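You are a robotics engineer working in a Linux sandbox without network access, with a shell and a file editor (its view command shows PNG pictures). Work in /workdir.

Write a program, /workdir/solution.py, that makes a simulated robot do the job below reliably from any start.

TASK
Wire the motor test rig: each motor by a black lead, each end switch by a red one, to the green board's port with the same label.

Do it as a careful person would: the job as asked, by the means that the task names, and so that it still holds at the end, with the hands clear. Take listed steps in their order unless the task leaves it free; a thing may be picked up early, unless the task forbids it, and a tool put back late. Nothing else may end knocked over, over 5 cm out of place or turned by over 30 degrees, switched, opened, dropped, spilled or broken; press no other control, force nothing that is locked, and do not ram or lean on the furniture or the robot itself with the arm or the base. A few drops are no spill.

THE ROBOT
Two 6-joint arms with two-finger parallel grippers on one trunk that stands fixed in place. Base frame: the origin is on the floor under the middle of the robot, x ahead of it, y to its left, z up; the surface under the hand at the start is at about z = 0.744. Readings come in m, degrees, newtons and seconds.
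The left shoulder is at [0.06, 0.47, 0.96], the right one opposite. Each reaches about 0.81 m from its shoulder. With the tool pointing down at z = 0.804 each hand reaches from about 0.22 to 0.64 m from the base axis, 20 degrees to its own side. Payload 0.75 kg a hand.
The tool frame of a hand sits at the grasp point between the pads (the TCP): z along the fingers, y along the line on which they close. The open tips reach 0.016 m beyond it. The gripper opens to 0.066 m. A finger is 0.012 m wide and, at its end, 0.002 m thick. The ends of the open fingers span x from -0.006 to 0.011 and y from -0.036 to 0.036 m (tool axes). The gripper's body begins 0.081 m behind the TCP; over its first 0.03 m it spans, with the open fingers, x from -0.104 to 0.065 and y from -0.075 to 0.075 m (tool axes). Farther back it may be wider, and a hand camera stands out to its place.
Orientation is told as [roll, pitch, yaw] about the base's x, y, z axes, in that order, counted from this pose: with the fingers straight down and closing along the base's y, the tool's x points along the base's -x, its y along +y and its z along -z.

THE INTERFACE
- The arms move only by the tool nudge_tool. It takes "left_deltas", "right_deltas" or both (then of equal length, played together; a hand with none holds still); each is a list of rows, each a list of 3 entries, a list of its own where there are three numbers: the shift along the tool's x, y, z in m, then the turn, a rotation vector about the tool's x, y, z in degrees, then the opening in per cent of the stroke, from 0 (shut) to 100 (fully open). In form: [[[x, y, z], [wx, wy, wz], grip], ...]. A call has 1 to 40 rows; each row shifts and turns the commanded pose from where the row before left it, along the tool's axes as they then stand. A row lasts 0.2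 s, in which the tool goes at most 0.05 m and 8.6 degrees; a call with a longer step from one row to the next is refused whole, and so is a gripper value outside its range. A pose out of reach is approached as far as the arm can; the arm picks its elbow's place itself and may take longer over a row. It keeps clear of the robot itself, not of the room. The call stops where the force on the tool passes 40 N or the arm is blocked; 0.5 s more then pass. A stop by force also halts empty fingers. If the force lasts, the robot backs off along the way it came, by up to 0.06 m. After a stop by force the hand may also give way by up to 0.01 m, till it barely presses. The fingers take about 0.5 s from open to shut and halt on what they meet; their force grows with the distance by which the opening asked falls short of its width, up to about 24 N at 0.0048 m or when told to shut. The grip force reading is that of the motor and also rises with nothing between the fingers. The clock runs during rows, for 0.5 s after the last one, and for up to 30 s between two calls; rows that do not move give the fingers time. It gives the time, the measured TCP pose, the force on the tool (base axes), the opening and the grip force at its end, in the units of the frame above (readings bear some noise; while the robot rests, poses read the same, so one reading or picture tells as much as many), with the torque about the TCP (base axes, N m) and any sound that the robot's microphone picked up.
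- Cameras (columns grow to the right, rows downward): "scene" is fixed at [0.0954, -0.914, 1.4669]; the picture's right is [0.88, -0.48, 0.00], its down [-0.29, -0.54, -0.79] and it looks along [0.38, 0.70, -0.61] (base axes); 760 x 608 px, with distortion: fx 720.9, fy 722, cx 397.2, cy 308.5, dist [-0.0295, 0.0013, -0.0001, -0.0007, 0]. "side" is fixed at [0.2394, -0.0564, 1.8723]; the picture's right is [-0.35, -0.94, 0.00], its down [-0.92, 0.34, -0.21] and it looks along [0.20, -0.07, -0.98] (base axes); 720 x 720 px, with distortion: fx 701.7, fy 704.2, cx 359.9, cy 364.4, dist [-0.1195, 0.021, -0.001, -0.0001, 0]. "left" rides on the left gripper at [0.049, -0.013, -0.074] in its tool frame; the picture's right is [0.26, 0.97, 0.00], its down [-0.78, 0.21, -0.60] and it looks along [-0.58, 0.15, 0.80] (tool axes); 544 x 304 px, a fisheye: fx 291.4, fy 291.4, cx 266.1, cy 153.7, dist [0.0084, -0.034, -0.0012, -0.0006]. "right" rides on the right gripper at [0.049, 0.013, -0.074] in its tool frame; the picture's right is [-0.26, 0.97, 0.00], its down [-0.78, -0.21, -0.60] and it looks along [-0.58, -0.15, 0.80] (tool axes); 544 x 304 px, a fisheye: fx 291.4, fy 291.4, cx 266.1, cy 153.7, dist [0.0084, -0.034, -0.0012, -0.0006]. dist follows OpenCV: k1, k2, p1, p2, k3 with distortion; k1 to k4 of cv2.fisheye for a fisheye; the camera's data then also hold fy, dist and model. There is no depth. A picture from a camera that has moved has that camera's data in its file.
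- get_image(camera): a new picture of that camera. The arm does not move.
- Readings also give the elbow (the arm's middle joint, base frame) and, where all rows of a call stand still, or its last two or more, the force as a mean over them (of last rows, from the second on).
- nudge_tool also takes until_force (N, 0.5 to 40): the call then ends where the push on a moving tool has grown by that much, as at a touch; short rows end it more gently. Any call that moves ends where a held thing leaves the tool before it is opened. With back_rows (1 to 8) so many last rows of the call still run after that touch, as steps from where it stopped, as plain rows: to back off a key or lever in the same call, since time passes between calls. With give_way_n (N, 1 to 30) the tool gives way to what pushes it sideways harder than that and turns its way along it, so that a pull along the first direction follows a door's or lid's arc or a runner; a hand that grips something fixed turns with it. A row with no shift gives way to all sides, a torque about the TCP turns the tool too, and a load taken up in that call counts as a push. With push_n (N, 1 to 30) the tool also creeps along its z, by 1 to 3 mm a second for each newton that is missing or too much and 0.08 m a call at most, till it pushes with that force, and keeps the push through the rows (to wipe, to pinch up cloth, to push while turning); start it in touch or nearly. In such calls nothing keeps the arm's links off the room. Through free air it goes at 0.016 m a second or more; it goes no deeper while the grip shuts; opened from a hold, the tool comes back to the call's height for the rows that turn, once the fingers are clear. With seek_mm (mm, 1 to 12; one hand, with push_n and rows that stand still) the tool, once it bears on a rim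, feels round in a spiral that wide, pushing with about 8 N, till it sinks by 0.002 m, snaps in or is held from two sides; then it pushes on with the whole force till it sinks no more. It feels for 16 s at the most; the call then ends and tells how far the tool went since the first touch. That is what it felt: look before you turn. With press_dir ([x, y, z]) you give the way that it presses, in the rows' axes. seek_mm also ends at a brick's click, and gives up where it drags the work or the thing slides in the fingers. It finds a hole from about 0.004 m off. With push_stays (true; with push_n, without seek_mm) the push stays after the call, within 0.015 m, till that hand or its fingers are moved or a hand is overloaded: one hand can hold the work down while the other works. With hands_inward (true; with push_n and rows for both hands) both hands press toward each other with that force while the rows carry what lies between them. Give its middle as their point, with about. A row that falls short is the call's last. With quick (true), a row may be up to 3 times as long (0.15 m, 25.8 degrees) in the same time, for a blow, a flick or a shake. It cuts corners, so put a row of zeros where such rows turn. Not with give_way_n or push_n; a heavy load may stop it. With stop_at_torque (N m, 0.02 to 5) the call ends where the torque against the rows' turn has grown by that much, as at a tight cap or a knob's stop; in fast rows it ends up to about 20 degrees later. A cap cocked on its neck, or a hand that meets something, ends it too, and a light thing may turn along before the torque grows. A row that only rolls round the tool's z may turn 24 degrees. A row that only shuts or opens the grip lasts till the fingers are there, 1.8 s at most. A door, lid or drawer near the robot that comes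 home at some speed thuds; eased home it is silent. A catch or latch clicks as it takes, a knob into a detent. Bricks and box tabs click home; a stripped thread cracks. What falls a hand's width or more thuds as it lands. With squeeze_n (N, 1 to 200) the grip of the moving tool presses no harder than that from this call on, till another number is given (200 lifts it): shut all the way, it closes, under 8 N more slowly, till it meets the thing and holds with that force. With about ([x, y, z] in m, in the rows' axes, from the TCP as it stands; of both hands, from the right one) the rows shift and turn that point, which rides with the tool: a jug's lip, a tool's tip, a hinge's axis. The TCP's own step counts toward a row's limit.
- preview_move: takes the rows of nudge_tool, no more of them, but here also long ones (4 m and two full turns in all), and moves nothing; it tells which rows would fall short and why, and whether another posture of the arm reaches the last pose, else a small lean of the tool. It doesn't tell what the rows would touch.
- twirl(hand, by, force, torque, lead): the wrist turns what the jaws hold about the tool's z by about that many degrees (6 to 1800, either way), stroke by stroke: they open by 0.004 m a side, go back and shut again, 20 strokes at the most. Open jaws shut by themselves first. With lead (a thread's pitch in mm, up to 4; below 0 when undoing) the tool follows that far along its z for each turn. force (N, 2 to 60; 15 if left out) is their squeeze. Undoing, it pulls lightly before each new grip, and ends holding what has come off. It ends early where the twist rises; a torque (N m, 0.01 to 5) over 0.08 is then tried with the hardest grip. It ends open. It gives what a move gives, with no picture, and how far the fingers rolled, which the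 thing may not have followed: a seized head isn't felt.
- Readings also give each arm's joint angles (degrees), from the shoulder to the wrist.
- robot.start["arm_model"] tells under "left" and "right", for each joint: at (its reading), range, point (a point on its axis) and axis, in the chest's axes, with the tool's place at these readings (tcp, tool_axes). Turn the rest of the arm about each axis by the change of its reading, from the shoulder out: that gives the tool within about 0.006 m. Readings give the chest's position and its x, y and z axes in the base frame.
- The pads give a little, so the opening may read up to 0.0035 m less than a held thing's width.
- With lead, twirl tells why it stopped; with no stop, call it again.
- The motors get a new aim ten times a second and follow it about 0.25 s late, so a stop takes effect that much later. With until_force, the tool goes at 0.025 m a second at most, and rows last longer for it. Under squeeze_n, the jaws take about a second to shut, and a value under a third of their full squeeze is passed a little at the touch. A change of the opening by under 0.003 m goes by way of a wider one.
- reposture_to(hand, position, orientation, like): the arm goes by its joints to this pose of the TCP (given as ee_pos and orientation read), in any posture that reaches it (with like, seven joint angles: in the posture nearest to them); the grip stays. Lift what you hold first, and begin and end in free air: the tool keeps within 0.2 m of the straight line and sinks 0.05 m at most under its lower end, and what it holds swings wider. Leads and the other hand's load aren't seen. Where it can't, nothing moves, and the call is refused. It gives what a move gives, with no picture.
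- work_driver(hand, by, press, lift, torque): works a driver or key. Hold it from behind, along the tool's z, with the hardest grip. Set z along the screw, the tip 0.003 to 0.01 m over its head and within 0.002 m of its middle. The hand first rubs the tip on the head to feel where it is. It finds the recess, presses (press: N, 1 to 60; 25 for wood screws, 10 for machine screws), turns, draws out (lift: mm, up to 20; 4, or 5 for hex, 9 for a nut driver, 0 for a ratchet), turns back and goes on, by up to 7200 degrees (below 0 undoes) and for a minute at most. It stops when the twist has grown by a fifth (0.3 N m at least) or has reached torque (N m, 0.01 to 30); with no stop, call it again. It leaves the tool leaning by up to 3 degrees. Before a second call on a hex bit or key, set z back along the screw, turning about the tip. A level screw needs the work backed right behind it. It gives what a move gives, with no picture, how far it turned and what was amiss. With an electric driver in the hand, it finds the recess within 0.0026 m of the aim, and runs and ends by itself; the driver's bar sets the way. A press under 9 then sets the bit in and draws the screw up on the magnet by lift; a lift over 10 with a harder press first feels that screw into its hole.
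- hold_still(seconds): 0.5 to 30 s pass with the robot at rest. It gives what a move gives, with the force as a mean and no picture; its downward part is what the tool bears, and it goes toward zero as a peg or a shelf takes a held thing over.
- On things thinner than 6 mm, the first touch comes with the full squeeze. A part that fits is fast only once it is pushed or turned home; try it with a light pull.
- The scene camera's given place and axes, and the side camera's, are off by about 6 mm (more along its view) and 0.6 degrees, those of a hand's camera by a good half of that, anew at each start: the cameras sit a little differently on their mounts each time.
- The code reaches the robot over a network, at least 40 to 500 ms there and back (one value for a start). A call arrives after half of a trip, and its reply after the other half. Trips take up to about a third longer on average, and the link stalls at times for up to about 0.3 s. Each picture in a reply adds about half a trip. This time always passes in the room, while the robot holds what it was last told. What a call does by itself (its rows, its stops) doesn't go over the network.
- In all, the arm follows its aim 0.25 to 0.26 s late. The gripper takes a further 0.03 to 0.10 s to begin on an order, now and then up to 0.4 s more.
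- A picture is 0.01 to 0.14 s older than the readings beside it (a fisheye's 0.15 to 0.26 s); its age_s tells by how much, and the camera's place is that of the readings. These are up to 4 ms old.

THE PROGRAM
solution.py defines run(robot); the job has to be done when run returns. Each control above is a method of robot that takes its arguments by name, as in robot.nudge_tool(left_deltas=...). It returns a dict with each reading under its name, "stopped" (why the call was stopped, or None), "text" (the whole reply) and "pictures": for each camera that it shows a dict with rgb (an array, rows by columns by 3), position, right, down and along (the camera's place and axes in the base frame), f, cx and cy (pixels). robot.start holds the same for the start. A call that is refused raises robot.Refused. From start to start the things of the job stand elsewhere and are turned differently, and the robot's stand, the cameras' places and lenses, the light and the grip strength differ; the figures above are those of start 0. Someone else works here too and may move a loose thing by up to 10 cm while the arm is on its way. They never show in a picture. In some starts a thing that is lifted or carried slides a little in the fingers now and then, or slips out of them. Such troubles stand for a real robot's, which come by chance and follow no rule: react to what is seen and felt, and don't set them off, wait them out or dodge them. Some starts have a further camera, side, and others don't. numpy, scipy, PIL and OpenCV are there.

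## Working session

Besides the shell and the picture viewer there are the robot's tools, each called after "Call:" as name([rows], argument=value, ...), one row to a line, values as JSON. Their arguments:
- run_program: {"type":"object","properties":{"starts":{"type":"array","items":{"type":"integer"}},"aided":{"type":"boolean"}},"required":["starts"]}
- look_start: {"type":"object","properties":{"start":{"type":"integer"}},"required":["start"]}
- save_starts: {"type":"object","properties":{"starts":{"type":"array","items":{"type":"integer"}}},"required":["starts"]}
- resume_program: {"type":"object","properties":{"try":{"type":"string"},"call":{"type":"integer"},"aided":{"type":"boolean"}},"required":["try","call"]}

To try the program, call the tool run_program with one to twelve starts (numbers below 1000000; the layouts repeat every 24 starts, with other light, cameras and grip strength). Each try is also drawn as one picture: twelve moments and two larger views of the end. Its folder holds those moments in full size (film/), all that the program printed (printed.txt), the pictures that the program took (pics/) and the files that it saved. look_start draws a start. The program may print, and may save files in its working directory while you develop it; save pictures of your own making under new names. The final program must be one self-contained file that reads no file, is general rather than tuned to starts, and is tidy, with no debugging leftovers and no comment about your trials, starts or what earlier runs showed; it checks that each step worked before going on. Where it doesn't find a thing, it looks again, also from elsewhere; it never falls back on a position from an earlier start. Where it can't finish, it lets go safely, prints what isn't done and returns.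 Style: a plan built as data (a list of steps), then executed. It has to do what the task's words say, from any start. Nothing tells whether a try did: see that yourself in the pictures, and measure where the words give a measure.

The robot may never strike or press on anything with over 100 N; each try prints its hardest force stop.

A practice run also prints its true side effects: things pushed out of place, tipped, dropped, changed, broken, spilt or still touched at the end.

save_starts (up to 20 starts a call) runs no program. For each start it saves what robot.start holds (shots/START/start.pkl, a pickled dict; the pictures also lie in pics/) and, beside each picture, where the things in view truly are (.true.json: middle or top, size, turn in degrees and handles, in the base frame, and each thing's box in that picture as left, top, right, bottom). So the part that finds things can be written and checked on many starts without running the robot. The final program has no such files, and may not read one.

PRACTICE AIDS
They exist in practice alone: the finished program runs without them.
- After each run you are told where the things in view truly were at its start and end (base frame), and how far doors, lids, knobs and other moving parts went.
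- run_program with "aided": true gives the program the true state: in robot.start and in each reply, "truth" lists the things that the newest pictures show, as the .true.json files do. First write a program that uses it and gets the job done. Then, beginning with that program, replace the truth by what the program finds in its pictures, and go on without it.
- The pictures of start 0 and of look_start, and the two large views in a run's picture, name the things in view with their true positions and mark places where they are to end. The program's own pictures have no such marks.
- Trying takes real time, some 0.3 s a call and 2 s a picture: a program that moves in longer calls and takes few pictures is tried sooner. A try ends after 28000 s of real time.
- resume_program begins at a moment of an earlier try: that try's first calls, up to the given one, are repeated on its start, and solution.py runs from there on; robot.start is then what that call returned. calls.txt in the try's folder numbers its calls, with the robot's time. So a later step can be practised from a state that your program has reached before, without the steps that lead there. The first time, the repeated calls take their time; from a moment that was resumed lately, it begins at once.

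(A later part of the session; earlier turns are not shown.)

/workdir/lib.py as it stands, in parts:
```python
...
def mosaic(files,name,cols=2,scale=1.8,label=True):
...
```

```bash
cd /workdir; TR=1 python3 stats.py 027_start1 027_start22
```

```text
== runs/027_start1/log.txt
#30 P5: s047 v8 n12/12 ov1.00 ov-1.00 TOP pick B163,266h86Gm57t0c0.8 L-123 LAY135,150,222,510
#69 P5: s086 v8 n12/12 ov-1.00 pick r96,-13h-108Gs63t0c0.9 R59 T91/94 61/17/78 T47/52 55/16/73 UP38 T19/23 T2/0 40/15/46 40/15/46 T0/1 snap[-2,-1,-7]
#121 P4: s138 v8 n11/8 ov-1.00 ov1.00 TOP pick B228,510h95Gm90t0c0.0 L90 LAY135,210,222,570
#158 P4: s175 v8 n11/8 ov-1.00 pick r268,41h68Gs55t0c1.4 R59 56/15/81 58/15/75 UP38 40/14/55 40/14/55 snap[-3,-2,-7]
#213 P11: s230 v8 n10/6 pick r138,-163h-106Gs63t0c0.0 R63 63/18/76 67/18/70 UP32 36/15/43 36/15/43 snap[2,0,-6]
#263 P10: s280 v8 n9/8 pick r179,187h75Gs63t0c1.8 R63 T89/88 65/16/77 T54/55 66/16/73 UP38 T27/27 T4/0 29/15/45 29/15/45 T13/0 snap[-5,0,-8]
#315 P7: s332 v8 n8/8 pick B161,64h-108Gm90t0c0.0 R90 LAY135,-240,135,130
#350 P7: s367 v8 n8/8 pick B136,133h88Gs81t0c1.3 R81 T73/81 72/13/75 T63/63 72/12/74 UP38 T35/34 T21/1 57/11/51 57/11/51 UP38 T20/19 T15/1 49/10/48 49/10/48 UP38 T15/11 T13/1 50/10/46 50/10/46 UP38 T13/12 T12/1 50/11/42 50/11/42 UP38 T12/12 T12/1 50/11/43 50/11/43 UP38 T11/12 T12/1 50/11/47 50/11/47 LAY135,-210,179,157 ! the plug doesn't snap into the port
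#483 P7: s500 v8 n8/8 pick B185,156h93Gs63t0c0.0 R39 T62/61 42/15/75 LAY135,-210,222,150 ! the plug sits badly in the fingers
#518 P7: s535 v8 n8/8 pick B230,158h91Gs63t0c1.8 ! there is no room to take the plug
#538 P7: s555 v8 n8/8 ov-0.03 pick B230,158h90Gs63t0c1.8 ! there is no room to take the plug
== runs/027_start14/log.txt
#22 P5: s039 v8 n12/12 ov1.00 ov-1.00 TOP pick B98,407h106Gm90t0c0.0 L90 LAY223,570,245,201
#59 P5: s076 v8 n12/12 pick r126,103h-95Gm70t0c0.5 R-110 LAY223,120,223,-220
#91 P5: s108 v8 n12/10 ov-0.34 ov0.34 TOP pick r218,91h86Gm57t0c0.8 R57 LAY135,-270,157,69
#133 P5: s150 v8 n12/12 pick r145,-240h-135Gs63t0c0.0 R63 T68/87 45/13/71 T34/35 44/13/69 T5/5 snap[-1,-1,-6]
#172 P4: s189 v8 n11/10 pick r130,-4h83Gs88t0c1.8 R88 89/16/60 92/16/70 UP38 79/14/46 108/10/56 LAY245,-30,201,-367 ! the plug doesn't snap into the port
#223 P4: s240 v8 n11/8 ov0.15 ov-0.15 TOP pick r206,-376h-116Gm90t0c0.0 R90 LAY135,-390,157,-51
#262 P4: s279 v8 n11/10 pick r160,-52h104Gs63t0c0.0 R68 59/15/60 46/12/69 UP38 42/12/45 42/12/45 LAY179,-480,223,-143 ! the plug sits badly in the fingers
#315 P4: s347 v15 n11/10 pick r226,-142h104Gs74t0c1.7 R63 57/13/68 42/11/72 UP38 37/10/40 34/9/42 snap[-2,-5,-7]
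#387 P11: s404 v8 n10/8 pick r172,-129h-98Gs68t0c1.3 R63 64/16/76 65/16/65 UP38 44/15/42 44/15/42 snap[-1,1,-5]
#439 P10: s471 v15 n9/8 pick r62,-278,z16h-152Gm90t0c0.0 R90 SWING
#483 P10: s500 v8 n9/8 pick r212,-253h-99Gm90t0c0.0 R90 SWING
#513 P10: s531 v8 n9/8 DRAW POP#539 R38 LAY135,-180,157,159 CHECK[4,11]
#561 P5: s578 v8 n10/10 pick r136,-139h-103Gs63t0c0.9 R63 T84/84 61/17/77 T53/51 63/17/73 UP38 T25/22 T7/1 42/15/50 42/15/50 T4/2 snap[-1,-1,-6]
#613 P10: s630 v8 n9/8 pick r149,126h122Gs63t0c1.8 R63 T61/86 60/16/47 38/11/69 T27/28 38/11/62 T0/1 T1/1 38/10/41 124/14/47 SWING ! the plug sits badly in the fingers
#657 P10: s674 v8 n9/8 pick r178,-261h-21Gm90t0c0.0 R90 SWING
#686 P10: s704 v8 n9/8 pick r286,-8h70Gs59t-20c4.0 R63 T90/92 60/15/71 SWING ! the port is out of the arm's reach
== runs/027_start17/log.txt
#21 P5: s038 v8 n12/12 ov1.00 ov1.00 ov-0.41 TOP pick B228,413h71Gm90t0c0.0 L90 LAY201,210,201,580
#60 P5: s077 v8 n12/12 ov0.81 ov1.00 TOP pick B181,22h104Gm90t0c0.0 R90 LAY201,210,157,-157
#95 P5: s112 v8 n12/12 pick r119,14h-97Gs63t0c0.0 R63 T91/92 62/16/78 T52/52 59/16/76 UP38 T24/24 T4/0 38/14/56 38/14/56 T3/0 snap[-3,-1,-7]
#148 P4: s165 v8 n11/10 ov0.33 TOP pick B75,-160,z15h145Gm90t0c0.0 R90 LAY245,-120,136,-474
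#183 P4: s200 v8 n11/10 pick r268,46h72Gs68t0c2.1 R63 65/15/82 62/15/81 UP38 40/14/57 40/14/57 snap[0,0,-5]
#234 P11: s251 v8 n10/8 pick r136,-163h-107Gs88t0c4.4 R88 84/12/66 86/12/67 UP32 80/10/56 80/10/56 UP32 78/10/55 78/10/55 UP32 80/10/53 92/11/54 UP32 77/8/48 40/2/49 UP32 75/7/56 105/6/57 SWING ! the plug sits badly in the fingers
#342 P11: s359 v8 n10/8 pick r238,-131h-63Gs63t0c0.0 R63 64/15/75 65/15/71 UP34 24/12/45 24/12/45 snap[-1,0,-5]
#392 P10: s409 v8 n9/8 pick r140,193h88Gs63t0c0.0 R63 T89/90 60/16/74 T53/49 64/16/75 UP38 T26/22 T10/0 31/13/48 31/13/48 T17/0 snap[2,0,-5]
#446 P7: s463 v8 n8/8 pick B249,169h86Gs63t0c0.9 R63 T89/89 63/16/82 T54/54 61/16/72 UP38 T26/25 T11/1 47/16/50 47/16/50 UP38 T11/9 T3/1 27/15/45 27/15/45 T13/0 T7/10 29/14/46 -2/7/53 LAY245,-120,136,-474 ! the plug sits badly in the fingers
#521 P7: s538 v8 n9/8 ov-0.22 ov0.05 pick B214,-144h-24Gm90t0c0.0 R90 LAY179,-180,135,187
#563 P7: s580 v8 n8/8 pick B135,192h110Gs63t0c0.0 R63 T71/73 62/18/81 T52/53 60/17/76 UP38 T23/24 T8/1 28/14/45 28/14/45 T17/0 T10/9 43/16/47 43/16/47 T7/3 snap[-2,-2,-5]
#627 P2: s644 v8 n7/6 pick B141,-11h-64Gs81t0c1.3 R74 T79/80 73/15/77 T63/64 74/15/80 UP36 T37/37 T7/1 38/12/56 38/12/56 T5/0 snap[0,-1,-5] SHORT
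#680 P8: s697 v8 n6/6 pick B136,-478h-114Gs63t0c0.0 R63 T78/79 64/15/80 T52/53 65/15/74 UP22 T40/42 T5/1 23/13/53 23/13/53 T3/0 snap[0,0,-4]
#732 P1: s749 v8 n5/4 pick B265,-141h22Gs63t0c0.0 R63 T87/86 64/16/75 T53/54 67/16/83 UP36 T26/28 T4/1 38/14/58 38/14/58 T2/0 snap[0,0,-4]
#783 P6: s800 v8 n4/4 pick B200,583h127Gs88t0c1.8 ! the fingers hold no plug
#812 P6: s844 v15 n3/2 pick B217,269h-86Gm57t0c0.8 L57 LAY157,570,201,203
#860 P6: s877 v8 n4/4 pick B158,540h135Gs63t0c0.0 L63 T73/70 68/14/81 T57/59 63/14/71 UP38 T32/31 T1/2 36/12/48 36/12/48 T3/2 snap[2,1,-7]
#917 P0: s934 v8 n3/2 pick B224,128h-30Gs63t0c0.0 R63 T90/91 64/16/78 T52/54 63/16/80 UP36 T27/28 SWING
== runs/027_start22/log.txt
#31 P5: s048 v8 n12/12 ov1.00 TOP pick B133,-34h81Gm90t0c0.0 R90 LAY201,-480,223,-111
#67 P5: s084 v8 n12/12 ov1.00 TOP pick B228,-108h101Gm90t0c0.0 R70 LAY135,-360,157,9
#102 P5: s119 v8 n12/12 pick r130,67h-88Gs88t0c2.7 R88 T92/86 87/12/77 T83/77 91/14/61 UP38 T56/49 T56/0 78/11/46 78/11/46 UP38 T55/40 T56/0 80/11/44 102/13/42 UP38 T55/42 T56/0 79/11/47 79/11/47 UP38 T56/41 T55/0 75/11/47 75/11/47 UP38 T55/37 T55/0 75/11/46 75/11/46 UP38 T55/36 T56/1 75/11/46 75/11/46 LAY223,-300,223,40 ! the plug doesn't snap into the port
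#224 P5: s241 v8 n12/12 pick r235,-278h-89Gs63t0c0.0 R63 T90/88 65/14/68 T56/55 66/14/69 UP38 T28/27 T7/0 44/12/43 44/12/43 T5/5 snap[-2,2,-6]
#279 P4: s296 v8 n11/10 pick r137,-416h165Gs88t10c3.2 R88 91/16/60 LAY223,-300,223,40 ! the port is out of the arm's reach
#310 P4: s327 v8 n11/10 ov0.70 TOP pick B192,-58h85Gm70t0c0.5 R70 LAY245,-420,223,-51
#343 P4: s360 v8 n11/10 pick r134,-401h157Gs68t0c0.4 R68 73/17/71 73/17/60 64/16/63 UP22e 38/14/49 38/14/49 UP22e 37/14/56 37/14/56 UP22e 36/13/56 37/13/56 UP22e 32/13/53 32/13/53 UP22e 27/13/52 27/13/52 snap[1,5,-7]
#462 P11: s479 v8 n10/6 pick r90,-176h-109Gs88t0c4.4 R88 86/15/72 88/15/65 UP38 32/13/43 31/13/42 snap[2,1,-6]
#516 P10: s533 v8 n9/8 pick r236,91h88Gs59t0c2.9 R55 T92/82 64/18/74 T55/54 64/18/61 UP38 T29/26 T4/0 46/16/41 11/7/46 UP38 T4/7 T4/1 44/16/38 30/15/37 T2/4 T4/6 41/15/37 119/18/43 T1/1 snap[-5,-2,-7]
#593 P7: s610 v8 n8/8 pick B267,-42h-94Gm57t-48c3.2 R-110 SHORT ! the arm falls short
#626 P7: s643 v8 n8/6 ov-1.00 ov-0.79 pick B161,9h95Gs63t0c0.0 R63 T75/75 64/17/75 LAY135,-300,135,70 ! the port is out of the arm's reach
```

```bash
cd /workdir; for s in 0 1 7 14 17 22; do echo -n "$s: "; tail -1 runs/027_start$s/printed.txt; grep -c ' look ' runs/027_start$s/log.txt; done; grep -n -A8 '#535\|#536' runs/027_start1/log.txt | cut -c1-220 | tail -22
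```

```text
0: filled 11 t=2112 real=2707 cpu=264
272
1: filled 4 t=1234 real=1617 cpu=173
161
7: filled 9 t=2014 real=2708 cpu=259
253
14: filled 3 t=1667 real=2220 cpu=292
226
17: filled 9 t=2038 real=2708 cpu=306
274
22: filled 4 t=1508 real=2007 cpu=190
177
827:    #535 look l 87 0.90 s0 [-0.1  0.2  0.1] pinch [ -2.2 471.7 225.3]
828-   survey s535 views 8 plugs 8 mated 8 wall 0.320 minscore 0.77 norig 0 []
829-< choose (B[229.5 158.4   5.8]h91,7,right,Gs63t0c1.8,None)
830:> #535 pick(B[229.5 158.4   5.8]h91,right,Gs63t0c1.8) 
831:    #536 nud l 16  [0.2805, 0.5203, 1.0533] [2.5, 2.0, 0.9] F [1.7, -0.4, 1.6] op 0.0661 q [-2.8, 90.5, -9.5] t 1169.6
832-    #537 nud r 28  [0.6062, -0.0763, 0.8292] [19.7, 21.9, -79.7] F [1.0, -0.1, 1.1] op 0.0449 q [14.5, 52.8, 109.8] t 1176.0
833-    #538 look r None pinch [238.2 154.3  76.5]
834-   rest#538 B[225.4 158.8   9.9]h65 tilt[  3.3 -28.1] moved[-0.3 -1.5 -0.4] sc 0.79
835-< #538 pick TROUBLE there is no room to take the plug
836-< #538 advance TROUBLE there is no room to take the plug
837-Another go is needed: there is no room to take the plug
838-> #538 advance(7) t=1176 real=1543 filled=[4, 5, 10, 11]
839-    #539 nud r 16  [0.3561, -0.0164, 0.9689] [-0.9, 3.7, -0.8] F [0.6, 1.1, -0.8] op 0.0659 q [2.7, 100.0, 57.0] t 1181.7
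```

```bash
cd /workdir; cat parts/p1_base.py; cat lib.py | head -60
```

```text
import collections
import contextlib
import functools
import itertools
import math

import cv2
import numpy as np
from scipy.spatial import cKDTree
from scipy.spatial.transform import Rotation

UP = np.array([0.0, 0.0, 1.0])
TABLE_Z = 0.74

def unit(v):
    v = np.asarray(v, float)
    return v / (np.sqrt((v * v).sum(-1, keepdims=True)) + 1e-12)

def cross(a, b):
    a, b = np.asarray(a, float), np.asarray(b, float)
    return a[..., [1, 2, 0]] * b[..., [2, 0, 1]] - a[..., [2, 0, 1]] * b[..., [1, 2, 0]]

def turn(vector):
    return Rotation.from_rotvec(vector).as_matrix()

def about(axis, degrees):
    c, s = math.cos(math.radians(degrees)), math.sin(math.radians(degrees))
    R, i, j = np.eye(3), (axis + 1) % 3, (axis + 2) % 3
    R[i, i], R[i, j], R[j, i], R[j, j] = c, -s, s, c
    return R

def rotvec(R):
    return Rotation.from_matrix(R).as_rotvec()

def wrapped(degrees):
    return (degrees + 180) % 360 - 180

def bearing(v):
    return math.degrees(math.atan2(v[1], v[0]))

def angle(a, b):
    return float(np.degrees(np.arccos(np.clip(unit(a) @ unit(b), -1, 1))))

def cheapest(options):
    return min(options, key=lambda option: option[0])

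class Pose:
    """A rigid frame: rotation R and origin p."""
    def __init__(self, R=np.eye(3), p=(0, 0, 0)):
        self.R, self.p = np.array(R, float), np.array(p, float)
    def __matmul__(self, other):
        return Pose(self.R @ other.R, self(other.p))
    def __call__(self, points):
        return np.asarray(points) @ self.R.T + self.p
    @property
    def inv(self):
        return Pose(self.R.T, -self.p @ self.R)
    def shifted(self, shift):
        return Pose(self.R, self.p + shift)
    def turned(self, R, centre):
        return Pose(R @ self.R, R @ (self.p - centre) + centre)

DOWN = np.diag([-1.0, 1.0, -1.0])
def tool(yaw=0.0, lean=0.0):
    """Tool axes; lean > 0 lowers the hand camera's side."""
    return about(2, yaw) @ about(1, -lean) @ DOWN

# ---------------------------------------------------------------- pictures
class View:
    def __init__(self, picture):
        self.rgb = picture["rgb"]
        self.img = cv2.GaussianBlur(self.rgb.astype(np.float32), (0, 0), 0.7)
        u, _, v = np.linalg.svd(np.column_stack([picture["right"], picture["down"], picture["along"]]))
        self.pose = Pose(u @ v, picture["position"])
        self.f = np.array([picture["f"], picture.get("fy", picture["f"])])
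        self.c = np.array([picture["cx"], picture["cy"]])
        self.k = np.r_[picture.get("dist", []), np.zeros(5)]
        self.fisheye = picture.get("model") == "fisheye"
        self.size = np.array(self.rgb.shape[1::-1])
        self.rim = np.pad(np.zeros(self.size[::-1] - 6, np.float32), 3, constant_values=1)
        if self.fisheye:
            rows, columns = np.indices(self.rim.shape)
            self.rim[np.hypot(columns - self.c[0], rows - self.c[1]) > 1.02 * self.f[0]] = 1
        self.blocked = self.rim

    def project(self, points):
        q, k = (np.asarray(points) - self.pose.p) @ self.pose.R, self.k
        r = np.hypot(q[..., 0], q[..., 1]) + 1e-12
        t = np.arctan2(r, q[..., 2])
        if self.fisheye:
            s = np.minimum(t, 1.15) ** 2
            xy = q[..., :2] * (t * (1 + s * (k[0] + s * (k[1] + s * (k[2] + s * k[3])))) / r)[..., None]
        else:
            xy = q[..., :2] * (np.tan(np.minimum(t, 1.0)) / r)[..., None]
            a, b = xy[..., 0], xy[..., 1]
            s = a * a + b * b
            xy = xy * (1 + s * (k[0] + s * (k[1] + s * k[4])))[..., None] + np.stack(
                [2 * k[2] * a * b + k[3] * (s + 2 * a * a), k[2] * (s + 2 * b * b) + 2 * k[3] * a * b], -1)
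        return xy * self.f + self.c

    def rays(self, uv):
        xy, k = (np.asarray(uv, float) - self.c) / self.f, self.k
        seen = np.linalg.norm(xy, axis=-1) + 1e-12
        t = seen
        for _ in range(10):
            s = t * t
            t = seen / (1 + s * (k[0] + s * (k[1] + (s * (k[2] + s * k[3]) if self.fisheye else 0))))
        t = t if self.fisheye else np.arctan(t)
        return np.concatenate([xy * (np.sin(t) / seen)[..., None], np.cos(t)[..., None]], -1) @ self.pose.R.T

    def on_plane(self, uv, z):
        d = self.rays(uv)
        return self.pose.p + d * ((z - self.pose.p[2]) / np.minimum(d[..., 2], -1e-3))[..., None]

    def sample(self, uv, image=None):
        image = self.img if image is None else image
        m = np.asarray(uv, np.float32)
        out = cv2.remap(image, m.reshape(m.shape[0], -1, 2), None, cv2.INTER_LINEAR, borderMode=cv2.BORDER_REPLICATE)
        return out.reshape(m.shape[:-1] + image.shape[2:])

    def shows(self, uv):
        return self.sample(uv, self.blocked) < 0.01


def across(view, points, tangents, outward):
    """The pixels of edge points and their outward normals in the picture."""
    u = view.project(points)
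    t = view.project(points + 1e-4 * tangents) - u
    n = unit(np.stack([-t[:, 1], t[:, 0]], 1))
    return u, n * np.where(np.sum(n * (view.project(points + 1e-4 * outward) - u), 1) < 0, -1, 1)[:, None]


def find_edges(view, points, tangents, outward, colours, reach):
    """Seeks each model edge across its direction; gives pixel, normal, offset, shown and found."""
    u, n = across(view, points, tangents, outward)
    s = np.arange(-reach - 1.5, reach + 1.51, 0.5)
    profile = view.sample(u[:, None] + s[None, :, None] * n[:, None])
    step, s = profile[:, :-2] - profile[:, 2:], s[1:-1]
    g = np.where(colours.any(1)[:, None], np.einsum("nsc,nc->ns", step, colours), np.linalg.norm(step, axis=2))
    peak = (g[:, 1:-1] >= g[:, :-2]) & (g[:, 1:-1] > g[:, 2:]) & (g[:, 1:-1] > 4)
    score = np.where(peak, np.maximum(g[:, 1:-1], 0) ** 0.4 * np.exp(-0.5 * (s[1:-1] / reach) ** 2), 0)
    i, j = np.arange(len(u)), score.argmax(1) + 1
    a, b, c = g[i, j - 1], g[i, j], g[i, j + 1]
    offset = s[j] + 0.25 * (a - c) / np.minimum(a - 2 * b + c, -1e-6)
    shown = view.shows(u)
    found = shown & peak.any(1)
    return u, n, np.where(found, offset, 0), shown, found


def spread(metres, degrees, axes=np.eye(3)):
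    """The covariance of a pose: shifts along and turns about the given axes."""
    both = np.kron(np.eye(2), axes)
    return both @ np.diag(np.r_[np.ones(3) * metres, np.ones(3) * np.radians(degrees)] ** 2) @ both.T


class Fit:
    """A model's pose fitted to the edges in some pictures, with a prior about the first guess."""
    def __init__(self, views, model, pose, covariance, reaches, centre=None, moved=np.zeros(6)):
        centre, prior = pose.p if centre is None else centre, np.linalg.inv(covariance)
        pose, centre = pose.turned(turn(moved[3:]), centre).shifted(moved[:3]), centre + moved[:3]
        for reach in reaches:
            u, J, offset, shown, found = map(np.concatenate, zip(*[self.measure(view, model, pose, centre, reach) for view in views]))
            step = np.zeros(6)
            for scale in reach * np.array([1, 0.7, 0.5, 0.4, 0.4]):
                w = found / (1 + ((offset - J @ step) / scale) ** 2) ** 2 / max(reach / 2, 1) ** 2
                H = J.T @ (J * w[:, None]) + prior
                step = np.linalg.solve(H, J.T @ (w * offset) - prior @ moved)
            pose = pose.turned(turn(step[3:]), centre).shifted(step[:3])
            centre, moved = centre + step[:3], moved + step
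        self.model, self.pose, self.moved, self.u, self.shown = model, pose, moved, u, shown
        self.good = found & (np.abs(offset - J @ step) < 0.8)
        self.count = int(self.good.sum())
        self.share = self.count / max(shown.sum(), 1)
        self.covariance = np.linalg.inv(H)
        self.strain = float(moved @ prior @ moved)
        self.score = float(np.mean([edge_scores(view, model, pose, np.zeros((1, 3))) for view in views]))

    @staticmethod
    def measure(view, model, pose, centre, reach):
        E = model(pose.inv(view.pose.p))
        P = pose(E[:, :3])
        u, n, offset, shown, found = find_edges(view, P, E[:, 3:6] @ pose.R.T, E[:, 6:9] @ pose.R.T, E[:, 9:12], reach)
        G = np.stack([np.sum((view.project(P + 1e-5 * e) - u) * n, 1) / 1e-5 for e in np.eye(3)], 1)
        return u, np.hstack([G, cross(P - centre, G)]), offset, shown, found


def edge_scores(view, model, pose, shifts):
    """How well the model's edges show in the picture, for each shift of its pose (0 to 1)."""
    E = model(pose.inv(view.pose.p))
    P = pose(E[:, :3])
    _, n = across(view, P, E[:, 3:6] @ pose.R.T, E[:, 6:9] @ pose.R.T)
    u = view.project(P + shifts[:, None])
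    step = view.sample(u - 1.2 * n) - view.sample(u + 1.2 * n)
    g = np.where(E[:, 9:12].any(1), np.einsum("snc,nc->sn", step, E[:, 9:12]), np.linalg.norm(step, axis=2))
    return np.where(view.shows(u), np.maximum(g, 0) / (np.abs(g) + 18), 0.3).mean(1)


def edge(a, b, outward, colour, count, inset=0.05):
    a, b = np.asarray(a, float), np.asarray(b, float)
    E, s = np.empty((count, 12)), inset + (1 - 2 * inset) * (np.arange(count) + 0.5) / count
    E[:, :3], E[:, 3:6], E[:, 6:9], E[:, 9:] = a + s[:, None] * (b - a), unit(b - a), outward, colour
    return E

import pickle, json, numpy as np, cv2
def load(s): return pickle.load(open(f'/workdir/shots/{s}/start.pkl','rb'))
def save(n,rgb): cv2.imwrite(f'/workdir/v/{n}.png',rgb[...,::-1])
import glob,os
def mosaic(files,name,cols=2,scale=1.8,label=True):
    ims=[]
    for f in files:
        im=cv2.imread(f) if isinstance(f,str) else f[...,::-1].copy()
        im=cv2.resize(im,None,fx=scale,fy=scale,interpolation=cv2.INTER_CUBIC if scale>1 else cv2.INTER_AREA)
        if label and isinstance(f,str): cv2.putText(im,os.path.basename(f)[:-4],(4,16),0,0.55,(0,255,255),1)
        ims.append(im)
    H=max(i.shape[0] for i in ims);W=max(i.shape[1] for i in ims)
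    ims=[np.pad(i,((0,H-i.shape[0]),(0,W-i.shape[1]),(0,0))) for i in ims]
    while len(ims)%cols: ims.append(np.zeros_like(ims[0]))
    cv2.imwrite(f'/workdir/v/{name}.png',np.vstack([np.hstack(ims[i:i+cols]) for i in range(0,len(ims),cols)]))
from scipy.spatial.transform import Rotation as Rot
R0=np.diag([-1.,1,-1])
def ori(rpy): return Rot.from_euler('xyz',rpy,degrees=True).as_matrix()@R0
def loadpic(f):
    d=json.load(open(f[:-4]+'.json')); d['rgb']=cv2.imread(f)[...,::-1].copy(); return d
def camR(c): return np.array([c['right'],c['down'],c['along']],float).T
def proj(c,P):
    q=(np.asarray(P,float)-np.array(c['position']))@camR(c); k=c['dist']
    if c['model']=='fisheye':
        r=np.hypot(q[...,0],q[...,1])+1e-12; t=np.arctan2(r,q[...,2]); td=t*(1+k[0]*t**2+k[1]*t**4+k[2]*t**6+k[3]*t**8)
        x,y=q[...,0]/r*td,q[...,1]/r*td
    else:
        a,b=q[...,0]/q[...,2],q[...,1]/q[...,2]; r2=a*a+b*b; s=1+k[0]*r2+k[1]*r2**2+k[4]*r2**3
        x=a*s+2*k[2]*a*b+k[3]*(r2+2*a*a); y=b*s+k[2]*(r2+2*b*b)+2*k[3]*a*b
    return np.stack([c['f']*x+c['cx'],c['fy']*y+c['cy']],-1)
def warp(c,P):
    uv=proj(c,P).astype(np.float32); return cv2.remap(c['rgb'],uv[...,0],uv[...,1],cv2.INTER_CUBIC)
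```

```bash
cd /workdir; grep -B1 'held#' runs/027_start{1,17,22,0,7,14}/log.txt | grep -A1 'TRUE' | grep -v '^--' | awk '{$1=$1};1' | cut -c1-200 | grep -A1 'mine tilt [0-9]$' | grep -v '^--' | paste - - | sed 's/runs.027_//g; s/log.txt//g' | awk '{$1=$1};1' | sed -E 's/look.*TRUE/TRUE/' | cut -c1-190 | head -70
```

```text
start1/- #112 TRUE d[3.3 2.5 1. ] yaw -91.0 tilt 2 mine tilt 0 start1/: held#112 b40 pinch[ -2.3 -14.8] sc 0.46 (guess b38 [ 0.1 -15.6])
start1/- #202 TRUE d[ 46.5 -95.6 -102. ] yaw -90.0 tilt 4 mine tilt 1 start1/: held#202 b40 pinch[ 0.3 -14.4] sc 0.55 (guess b38 [ 1. -14.5])
start1/- #254 TRUE d[ 86.8 93.8 -55.5] yaw -90.0 tilt 4 mine tilt 0 start1/: held#254 b36 pinch[ -1.7 -15.1] sc 0.43 (guess b32 [ -1.8 -16.1])
start1/- #305 TRUE d[ 2.6 2.1 -0.6] yaw 91.0 tilt 4 mine tilt 0 start1/: held#305 b29 pinch[ 4.6 -15.3] sc 0.45 (guess b38 [ 3.3 -14.4])
start1/- #395 TRUE d[0.6 1.7 1.3] yaw -89.0 tilt 21 mine tilt 1 start1/: held#395 b57 pinch[ -2.7 -11. ] sc 0.51 (guess b38 [ -2.5 -10.6])
start1/- #410 TRUE d[0.3 1.1 0.6] yaw -90.0 tilt 15 mine tilt 1 start1/: held#410 b49 pinch[ -3.6 -10.3] sc 0.48 (guess b38 [ -1.8 -10. ])
start1/- #425 TRUE d[ 2. 0.9 -0.3] yaw -90.0 tilt 13 mine tilt 1 start1/: held#425 b50 pinch[ -3.2 -10.5] sc 0.46 (guess b38 [-3. -9.8])
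start1/- #440 TRUE d[2.5 1.7 0.5] yaw -90.0 tilt 12 mine tilt 1 start1/: held#440 b50 pinch[ -3. -10.6] sc 0.42 (guess b38 [ -2.6 -10. ])
start1/- #456 TRUE d[ 2. 1.8 -0.2] yaw -90.0 tilt 12 mine tilt 1 start1/: held#456 b50 pinch[ -2.9 -10.6] sc 0.43 (guess b38 [ -2.3 -10. ])
start1/- #472 TRUE d[1.8 1.8 0.4] yaw -90.0 tilt 12 mine tilt 1 start1/: held#472 b50 pinch[ -2.7 -10.6] sc 0.47 (guess b38 [ -2.3 -10. ])
start17/- #137 TRUE d[0.2 0.8 1. ] yaw -89.0 tilt 4 mine tilt 0 start17/: held#137 b38 pinch[ -2.2 -14. ] sc 0.56 (guess b38 [ -1.6 -14.8])
start17/- #224 TRUE d[ 43.7 -97.2 -100.8] yaw -91.0 tilt 5 mine tilt 1 start17/: held#224 b40 pinch[ 2.3 -14.5] sc 0.57 (guess b38 [ 2.3 -13.6])
start17/- #276 TRUE d[ 84.1 95.4 -51.4] yaw -91.0 tilt 5 mine tilt 1 start17/: held#276 b80 pinch[ 2.5 -10.4] sc 0.56 (guess b32 [ 2.5 -8.9])
start17/- #292 TRUE d[ 83.2 95.7 -51.5] yaw -91.0 tilt 5 mine tilt 1 start17/: held#292 b78 pinch[ 2.5 -10.2] sc 0.55 (guess b32 [ 4.4 -7.6])
start17/- #307 TRUE d[ 82.7 95.1 -51.1] yaw -91.0 tilt 5 mine tilt 1 start17/: held#307 b80 pinch[ 2.5 -9.9] sc 0.53 (guess b32 [ 4.3 -7.6])
start17/- #322 TRUE d[ 80.1 93.8 -53.1] yaw -91.0 tilt 5 mine tilt 0 start17/: held#322 b77 pinch[-0.2 -8.2] sc 0.48 (guess b32 [ 4.3 -7.2])
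start17/- #337 TRUE d[ 81. 93.9 -51.9] yaw -91.0 tilt 5 mine tilt 0 start17/: held#337 b75 pinch[ 0.5 -6.9] sc 0.56 (guess b32 [ 1.6 -5.7])
start17/- #383 TRUE d[ 81.6 93.8 -53.5] yaw -91.0 tilt 5 mine tilt 0 start17/: held#383 b24 pinch[ 1.4 -12.2] sc 0.45 (guess b34 [ 0.1 -13.5])
start17/- #435 TRUE d[ 1.6 -0.3 0.2] yaw 89.0 tilt 10 mine tilt 0 start17/: held#435 b31 pinch[ -0.2 -13.4] sc 0.48 (guess b38 [ -2.8 -14.7])
start17/- #489 TRUE d[-1.1 0.1 -0.2] yaw -88.0 tilt 11 mine tilt 1 start17/: held#489 b47 pinch[ 2.9 -15.7] sc 0.50 (guess b38 [ 2. -14.8])
start17/- #504 TRUE d[-0.3 0. 0.8] yaw -90.0 tilt 3 mine tilt 1 start17/: held#504 b27 pinch[ 2.5 -14.8] sc 0.45 (guess b38 [ 3.3 -15.3])
start17/- #608 TRUE d[-1.4 -0. 1.4] yaw 91.0 tilt 8 mine tilt 1 start17/: held#608 b28 pinch[ -0.9 -14.1] sc 0.45 (guess b38 [ 0.4 -16.2])
start17/- #618 TRUE d[-1.5 -0.9 -0.9] yaw 90.0 tilt 10 mine tilt 9 start17/: held#618 b43 pinch[ -1.5 -15.6] sc 0.47 (guess b28 [ -0.9 -14.1])
start17/- #669 TRUE d[ 1.8 -0.3 1.8] yaw -90.0 tilt 7 mine tilt 1 start17/: held#669 b38 pinch[ -1. -11.9] sc 0.56 (guess b36 [ -1.6 -13.2])
start17/- #723 TRUE d[ 1.2 -0.6 1.2] yaw 90.0 tilt 5 mine tilt 1 start17/: held#723 b23 pinch[ 1.1 -13.4] sc 0.53 (guess b22 [ 0.8 -13.5])
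start17/- #774 TRUE d[ 1. -0.1 0.7] yaw -90.0 tilt 4 mine tilt 1 start17/: held#774 b38 pinch[ -0.3 -14.1] sc 0.58 (guess b36 [ -0.1 -14.3])
start17/- #906 TRUE d[3.4 0.1 0.1] yaw 90.0 tilt 1 mine tilt 2 start17/: held#906 b36 pinch[ -0.8 -12.2] sc 0.48 (guess b38 [ 0.1 -12.6])
start22/- #144 TRUE d[-2.5 0.3 1.3] yaw -90.0 tilt 56 mine tilt 0 start22/: held#144 b78 pinch[ -0.1 -11.2] sc 0.46 (guess b38 [-0.5 -9.4])
start22/- #159 TRUE d[-4.2 1.4 1. ] yaw -91.0 tilt 56 mine tilt 0 start22/: held#159 b80 pinch[ -1.6 -11.2] sc 0.44 (guess b38 [ 1.4 -8.8])
start22/- #173 TRUE d[-3.4 0.8 0.7] yaw -92.0 tilt 56 mine tilt 0 start22/: held#173 b79 pinch[ -0.8 -10.9] sc 0.47 (guess b38 [-0.1 -8.7])
start22/- #188 TRUE d[-4. 0.8 0.5] yaw -91.0 tilt 55 mine tilt 0 start22/: held#188 b75 pinch[ -1.3 -10.9] sc 0.47 (guess b38 [ 0.6 -8.6])
start22/- #201 TRUE d[-3.1 0.7 1.1] yaw -91.0 tilt 55 mine tilt 0 start22/: held#201 b75 pinch[ -2. -11.] sc 0.46 (guess b38 [ 0.1 -8.8])
start22/- #214 TRUE d[-2.4 0.4 1.2] yaw -91.0 tilt 56 mine tilt 1 start22/: held#214 b75 pinch[ -0.9 -10.9] sc 0.46 (guess b38 [-0.6 -8.9])
start22/- #269 TRUE d[ 3.9 0.4 -0.2] yaw 90.0 tilt 7 mine tilt 0 start22/: held#269 b44 pinch[ -0.9 -12.4] sc 0.43 (guess b38 [ -0.3 -12.7])
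start22/- #388 TRUE d[ 46.8 -94.9 -98.9] yaw 90.0 tilt 6 mine tilt 1 start22/: held#388 b38 pinch[ -0.1 -13.7] sc 0.49 EDGE (guess b22 [ 0.8 -14.9])
start22/- #404 TRUE d[ 45.8 -95.8 -95.9] yaw 90.0 tilt 6 mine tilt 1 start22/: held#404 b37 pinch[ -0.1 -13.5] sc 0.56 EDGE (guess b22 [ 0.8 -13.1])
start22/- #421 TRUE d[ 46.4 -95.5 -94.2] yaw 90.0 tilt 6 mine tilt 1 start22/: held#421 b36 pinch[ -0.3 -13.2] sc 0.56 EDGE (guess b22 [ 0.8 -13. ])
start22/- #436 TRUE d[ 45.8 -94.9 -99.1] yaw 90.0 tilt 5 mine tilt 1 start22/: held#436 b32 pinch[ 0.1 -13.1] sc 0.53 EDGE (guess b22 [ 0.5 -12.7])
start22/- #451 TRUE d[ 47. -92.3 -96.2] yaw 90.0 tilt 5 mine tilt 1 start22/: held#451 b27 pinch[ 0.4 -12.6] sc 0.52 EDGE (guess b22 [ 0.7 -12.8])
start22/- #507 TRUE d[ 84.7 95.6 -51.1] yaw 90.0 tilt 5 mine tilt 0 start22/: held#507 b32 pinch[ 6.4 -13. ] sc 0.43 (guess b38 [ 3.1 -12. ])
start22/- #560 TRUE d[ 0.5 1.2 -0. ] yaw -91.0 tilt 4 mine tilt 0 start22/: held#560 b46 pinch[ 0.1 -16. ] sc 0.41 (guess b38 [ 2. -16.2])
start22/- #572 TRUE d[ 3. 0.5 -0.5] yaw -90.0 tilt 4 mine tilt 1 start22/: held#572 b44 pinch[ -0.5 -15.7] sc 0.38 (guess b38 [ 0.5 -15.6])
start22/- #582 TRUE d[ 4.4 -0.1 0.2] yaw -91.0 tilt 4 mine tilt 6 start22/: held#582 b41 pinch[ -0.6 -15.2] sc 0.37 (guess b44 [ -0.5 -15.7])
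start0/- #189 TRUE d[0.1 2.4 1.4] yaw -90.0 tilt 11 mine tilt 0 start0/: held#189 b48 pinch[ -0.8 -11.3] sc 0.48 (guess b38 [ -2.7 -12.1])
start0/- #203 TRUE d[-0.3 2.2 -0.1] yaw -90.0 tilt 4 mine tilt 0 start0/: held#203 b42 pinch[ -0.5 -10.9] sc 0.45 (guess b38 [ -0.2 -10.8])
start0/- #261 TRUE d[ 40. -92.2 -100. ] yaw -92.0 tilt 4 mine tilt 1 start0/: held#261 b37 pinch[ 4.7 -15.9] sc 0.47 (guess b38 [ 5.3 -15.1])
start0/- #311 TRUE d[ 80.8 97.2 -52.7] yaw -92.0 tilt 4 mine tilt 0 start0/: held#311 b60 pinch[ 2.2 -16.3] sc 0.37 (guess b38 [ 0.1 -15.3])
start0/- #324 TRUE d[ 81.2 99.4 -53.2] yaw -92.0 tilt 4 mine tilt 0 start0/: held#324 b31 pinch[ 0.3 -15.4] sc 0.41 (guess b38 [ 3.2 -15.2])
start0/- #376 TRUE d[-3.1 2.8 0.4] yaw 89.0 tilt 7 mine tilt 0 start0/: held#376 b30 pinch[ -0.6 -13.4] sc 0.39 (guess b38 [ -0.9 -14.8])
start0/- #387 TRUE d[-4.8 2.8 -0.3] yaw 90.0 tilt 10 mine tilt 8 start0/: held#387 b50 pinch[ -3.4 -14.2] sc 0.42 (guess b30 [ -0.6 -13.4])
start0/- #403 TRUE d[-1.3 2.8 -0.8] yaw 90.0 tilt 9 mine tilt 0 start0/: held#403 b49 pinch[ -2.3 -14.3] sc 0.38 (guess b38 [ -2.8 -13.6])
start0/- #417 TRUE d[-1.6 2.7 0.2] yaw 90.0 tilt 7 mine tilt 0 start0/: held#417 b46 pinch[ -2.2 -14.2] sc 0.40 (guess b38 [ -1.7 -13.8])
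start0/- #432 TRUE d[-1.7 2.2 0.3] yaw 90.0 tilt 7 mine tilt 0 start0/: held#432 b47 pinch[ -2.3 -14.2] sc 0.42 (guess b38 [ -1.8 -13.8])
start0/- #446 TRUE d[-1.2 2.2 -0. ] yaw 90.0 tilt 5 mine tilt 0 start0/: held#446 b29 pinch[ 0.1 -13.6] sc 0.41 (guess b38 [ -1.8 -13.8])
start0/- #499 TRUE d[-2.1 2.4 0.2] yaw 89.0 tilt 6 mine tilt 0 start0/: held#499 b28 pinch[ -0.9 -12.8] sc 0.39 (guess b38 [ -0.8 -14.8])
start0/- #554 TRUE d[-4.7 2.5 1.1] yaw -89.0 tilt 15 mine tilt 1 start0/: held#554 b49 pinch[ -2.3 -14. ] sc 0.50 (guess b38 [ -0.3 -14.2])
start0/- #569 TRUE d[-2.9 2.4 -0.2] yaw -89.0 tilt 14 mine tilt 1 start0/: held#569 b47 pinch[ -1. -14.1] sc 0.49 (guess b38 [ -1.8 -13.5])
start0/- #586 TRUE d[-3.7 2.1 0.4] yaw -89.0 tilt 11 mine tilt 1 start0/: held#586 b43 pinch[ -1.8 -13.7] sc 0.50 (guess b38 [ -0.5 -13.7])
start0/- #640 TRUE d[-2.2 2.5 0.7] yaw 89.0 tilt 7 mine tilt 0 start0/: held#640 b39 pinch[ -1.8 -13.8] sc 0.51 (guess b36 [ -0.5 -14.7])
start0/- #692 TRUE d[-0.1 1.7 1.4] yaw -90.0 tilt 2 mine tilt 0 start0/: held#692 b32 pinch[ -0.2 -14. ] sc 0.46 (guess b34 [ -0.1 -14.8])
start0/- #745 TRUE d[-1.7 2.9 0.7] yaw 88.0 tilt 1 mine tilt 1 start0/: held#745 b44 pinch[ -0.1 -15.9] sc 0.50 (guess b38 [ 0.4 -15.8])
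start0/- #835 TRUE d[-2.7 2.5 1. ] yaw 91.0 tilt 5 mine tilt 1 start0/: held#835 b45 pinch[ -1.6 -14.5] sc 0.46 (guess b38 [ -0.4 -14.8])
start0/- #893 TRUE d[-1.5 1.6 0.3] yaw -91.0 tilt 7 mine tilt 1 start0/: held#893 b42 pinch[ 0.3 -14. ] sc 0.51 (guess b36 [ 0.5 -14.2])
start0/- #947 TRUE d[1. 2.4 1.7] yaw -91.0 tilt 3 mine tilt 0 start0/: held#947 b24 pinch[ -0.6 -12.3] sc 0.50 (guess b22 [ -1.4 -13.2])
start0/- #958 TRUE d[-3.8 2.1 4.3] yaw -91.0 tilt 28 mine tilt 3 start0/: held#958 b51 pinch[ -2.5 -11.1] sc 0.58 (guess b24 [ -0.6 -12.3])
start0/- #972 TRUE d[0.4 2.4 0.8] yaw -90.0 tilt 6 mine tilt 0 start0/: held#972 b28 pinch[-0.8 -9.6] sc 0.49 (guess b22 [-0.9 -9.9])
start7/- #95 TRUE d[-2.5 0.2 0.9] yaw -90.0 tilt 0 mine tilt 0 start7/: held#95 b35 pinch[ -8.1 -12.2] sc 0.52 (guess b38 [ -6.5 -14.5])
start7/- #159 TRUE d[-1.7 0.7 0.6] yaw 90.0 tilt 0 mine tilt 0 start7/: held#159 b40 pinch[ -1.9 -15.4] sc 0.42 (guess b38 [ -1.1 -16.2])
start7/- #211 TRUE d[ 38.3 -96.2 -100.8] yaw 90.0 tilt 1 mine tilt 1 start7/: held#211 b27 pinch[ 5.5 -16.7] sc 0.44 (guess b38 [ 4.9 -14.9])
start7/- #235 TRUE d[ 39.3 -96.8 -99. ] yaw 90.0 tilt 1 mine tilt 1 start7/: held#235 b40 pinch[ 4.4 -14.3] sc 0.44 (guess b38 [ 4.4 -13.1])
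```

```bash
cd /workdir; cat > t14.py <<'E'
import sys; from lib import *
items=[('1',305),('1',440),('17',435),('17',504),('17',608),('22',560),('22',572),('0',376),('0',446),('0',499),('7',211),('17',137)]
ims=[]
for s,n in items:
    a=cv2.imread(f'runs/027_start{s}/d{n:03d}.jpg'); b=cv2.resize(cv2.imread(f'runs/027_start{s}/p{n:03d}.png'),None,fx=2,fy=2,interpolation=cv2.INTER_CUBIC)
    m=(a[...,0]>200)&(a[...,1]>200)&(a[...,2]<80); ys,xs=np.nonzero(m); cx,cy=int(xs.mean()),int(ys.mean())
    crop=lambda im: cv2.resize(im[cy-70:cy+70,cx-60:cx+60],None,fx=2,fy=2,interpolation=cv2.INTER_CUBIC)
    im=np.hstack([crop(b),crop(a)]); cv2.putText(im,f'{s}#{n}',(3,14),0,0.5,(0,255,0),1); ims.append(im[...,::-1])
mosaic(ims,'held',cols=3,scale=1)
E
python3 t14.py
```

```text
/workdir/t14.py:6: RuntimeWarning: Mean of empty slice.
  m=(a[...,0]>200)&(a[...,1]>200)&(a[...,2]<80); ys,xs=np.nonzero(m); cx,cy=int(xs.mean()),int(ys.mean())
numpy/_core/_methods.py:144: RuntimeWarning: invalid value encountered in scalar divide
  ret = ret.dtype.type(ret / rcount)
Traceback (most recent call last):
  File "/workdir/t14.py", line 6, in <module>
    m=(a[...,0]>200)&(a[...,1]>200)&(a[...,2]<80); ys,xs=np.nonzero(m); cx,cy=int(xs.mean()),int(ys.mean())
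                                                                              ~~~^^^^^^^^^^^
ValueError: cannot convert float NaN to integer
```

View /workdir/v/held.png

```text
The path /workdir/v/held.png does not exist. Please provide a valid path.
```

```bash
cd /workdir; sed -i 's/m=(a\[...,0\]>200)&(a\[...,1\]>200)&(a\[...,2\]<80)/m=(a[...,0].astype(int)-b[...,0]>40)\&(a[...,2].astype(int)-b[...,2]<20)/' t14.py; sed -i 's/cx,cy=int(xs.mean()),int(ys.mean())/cx,cy=int(np.median(xs)),int(np.median(ys))/' t14.py; python3 t14.py
```

```text
(no output)
```

View /workdir/v/held.png

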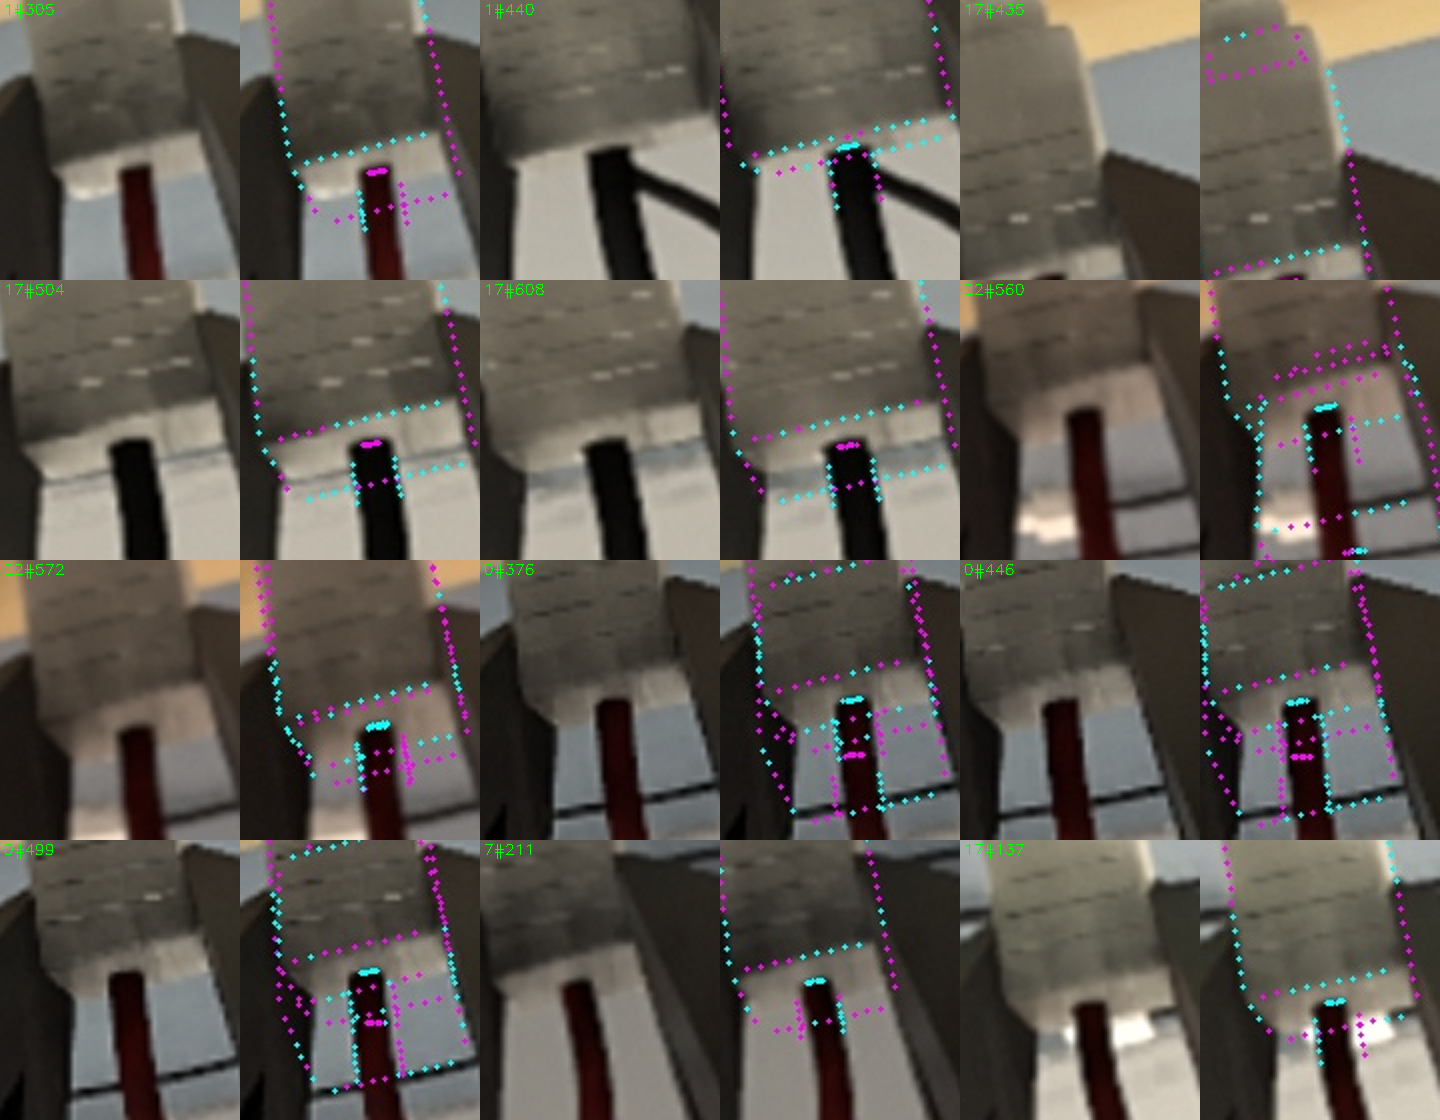

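```bash
cd /workdir; cat > t14.py <<'E'
import sys; from lib import *
items=[('1',305),('1',440),('17',435),('17',504),('17',608),('22',560),('22',572),('0',376),('0',446),('0',499),('7',211),('17',137)]
ims=[]
for s,n in items:
    a=cv2.imread(f'runs/027_start{s}/d{n:03d}.jpg'); b=cv2.resize(cv2.imread(f'runs/027_start{s}/p{n:03d}.png'),None,fx=2,fy=2,interpolation=cv2.INTER_CUBIC)
    crop=lambda im: im[130:450,410:650]
    im=np.hstack([crop(b),crop(a)]); cv2.putText(im,f'{s}#{n}',(3,14),0,0.5,(0,255,0),1); ims.append(im[...,::-1])
mosaic(ims,'held',cols=3,scale=1)
E
python3 t14.py
```

```text
(no output)
```

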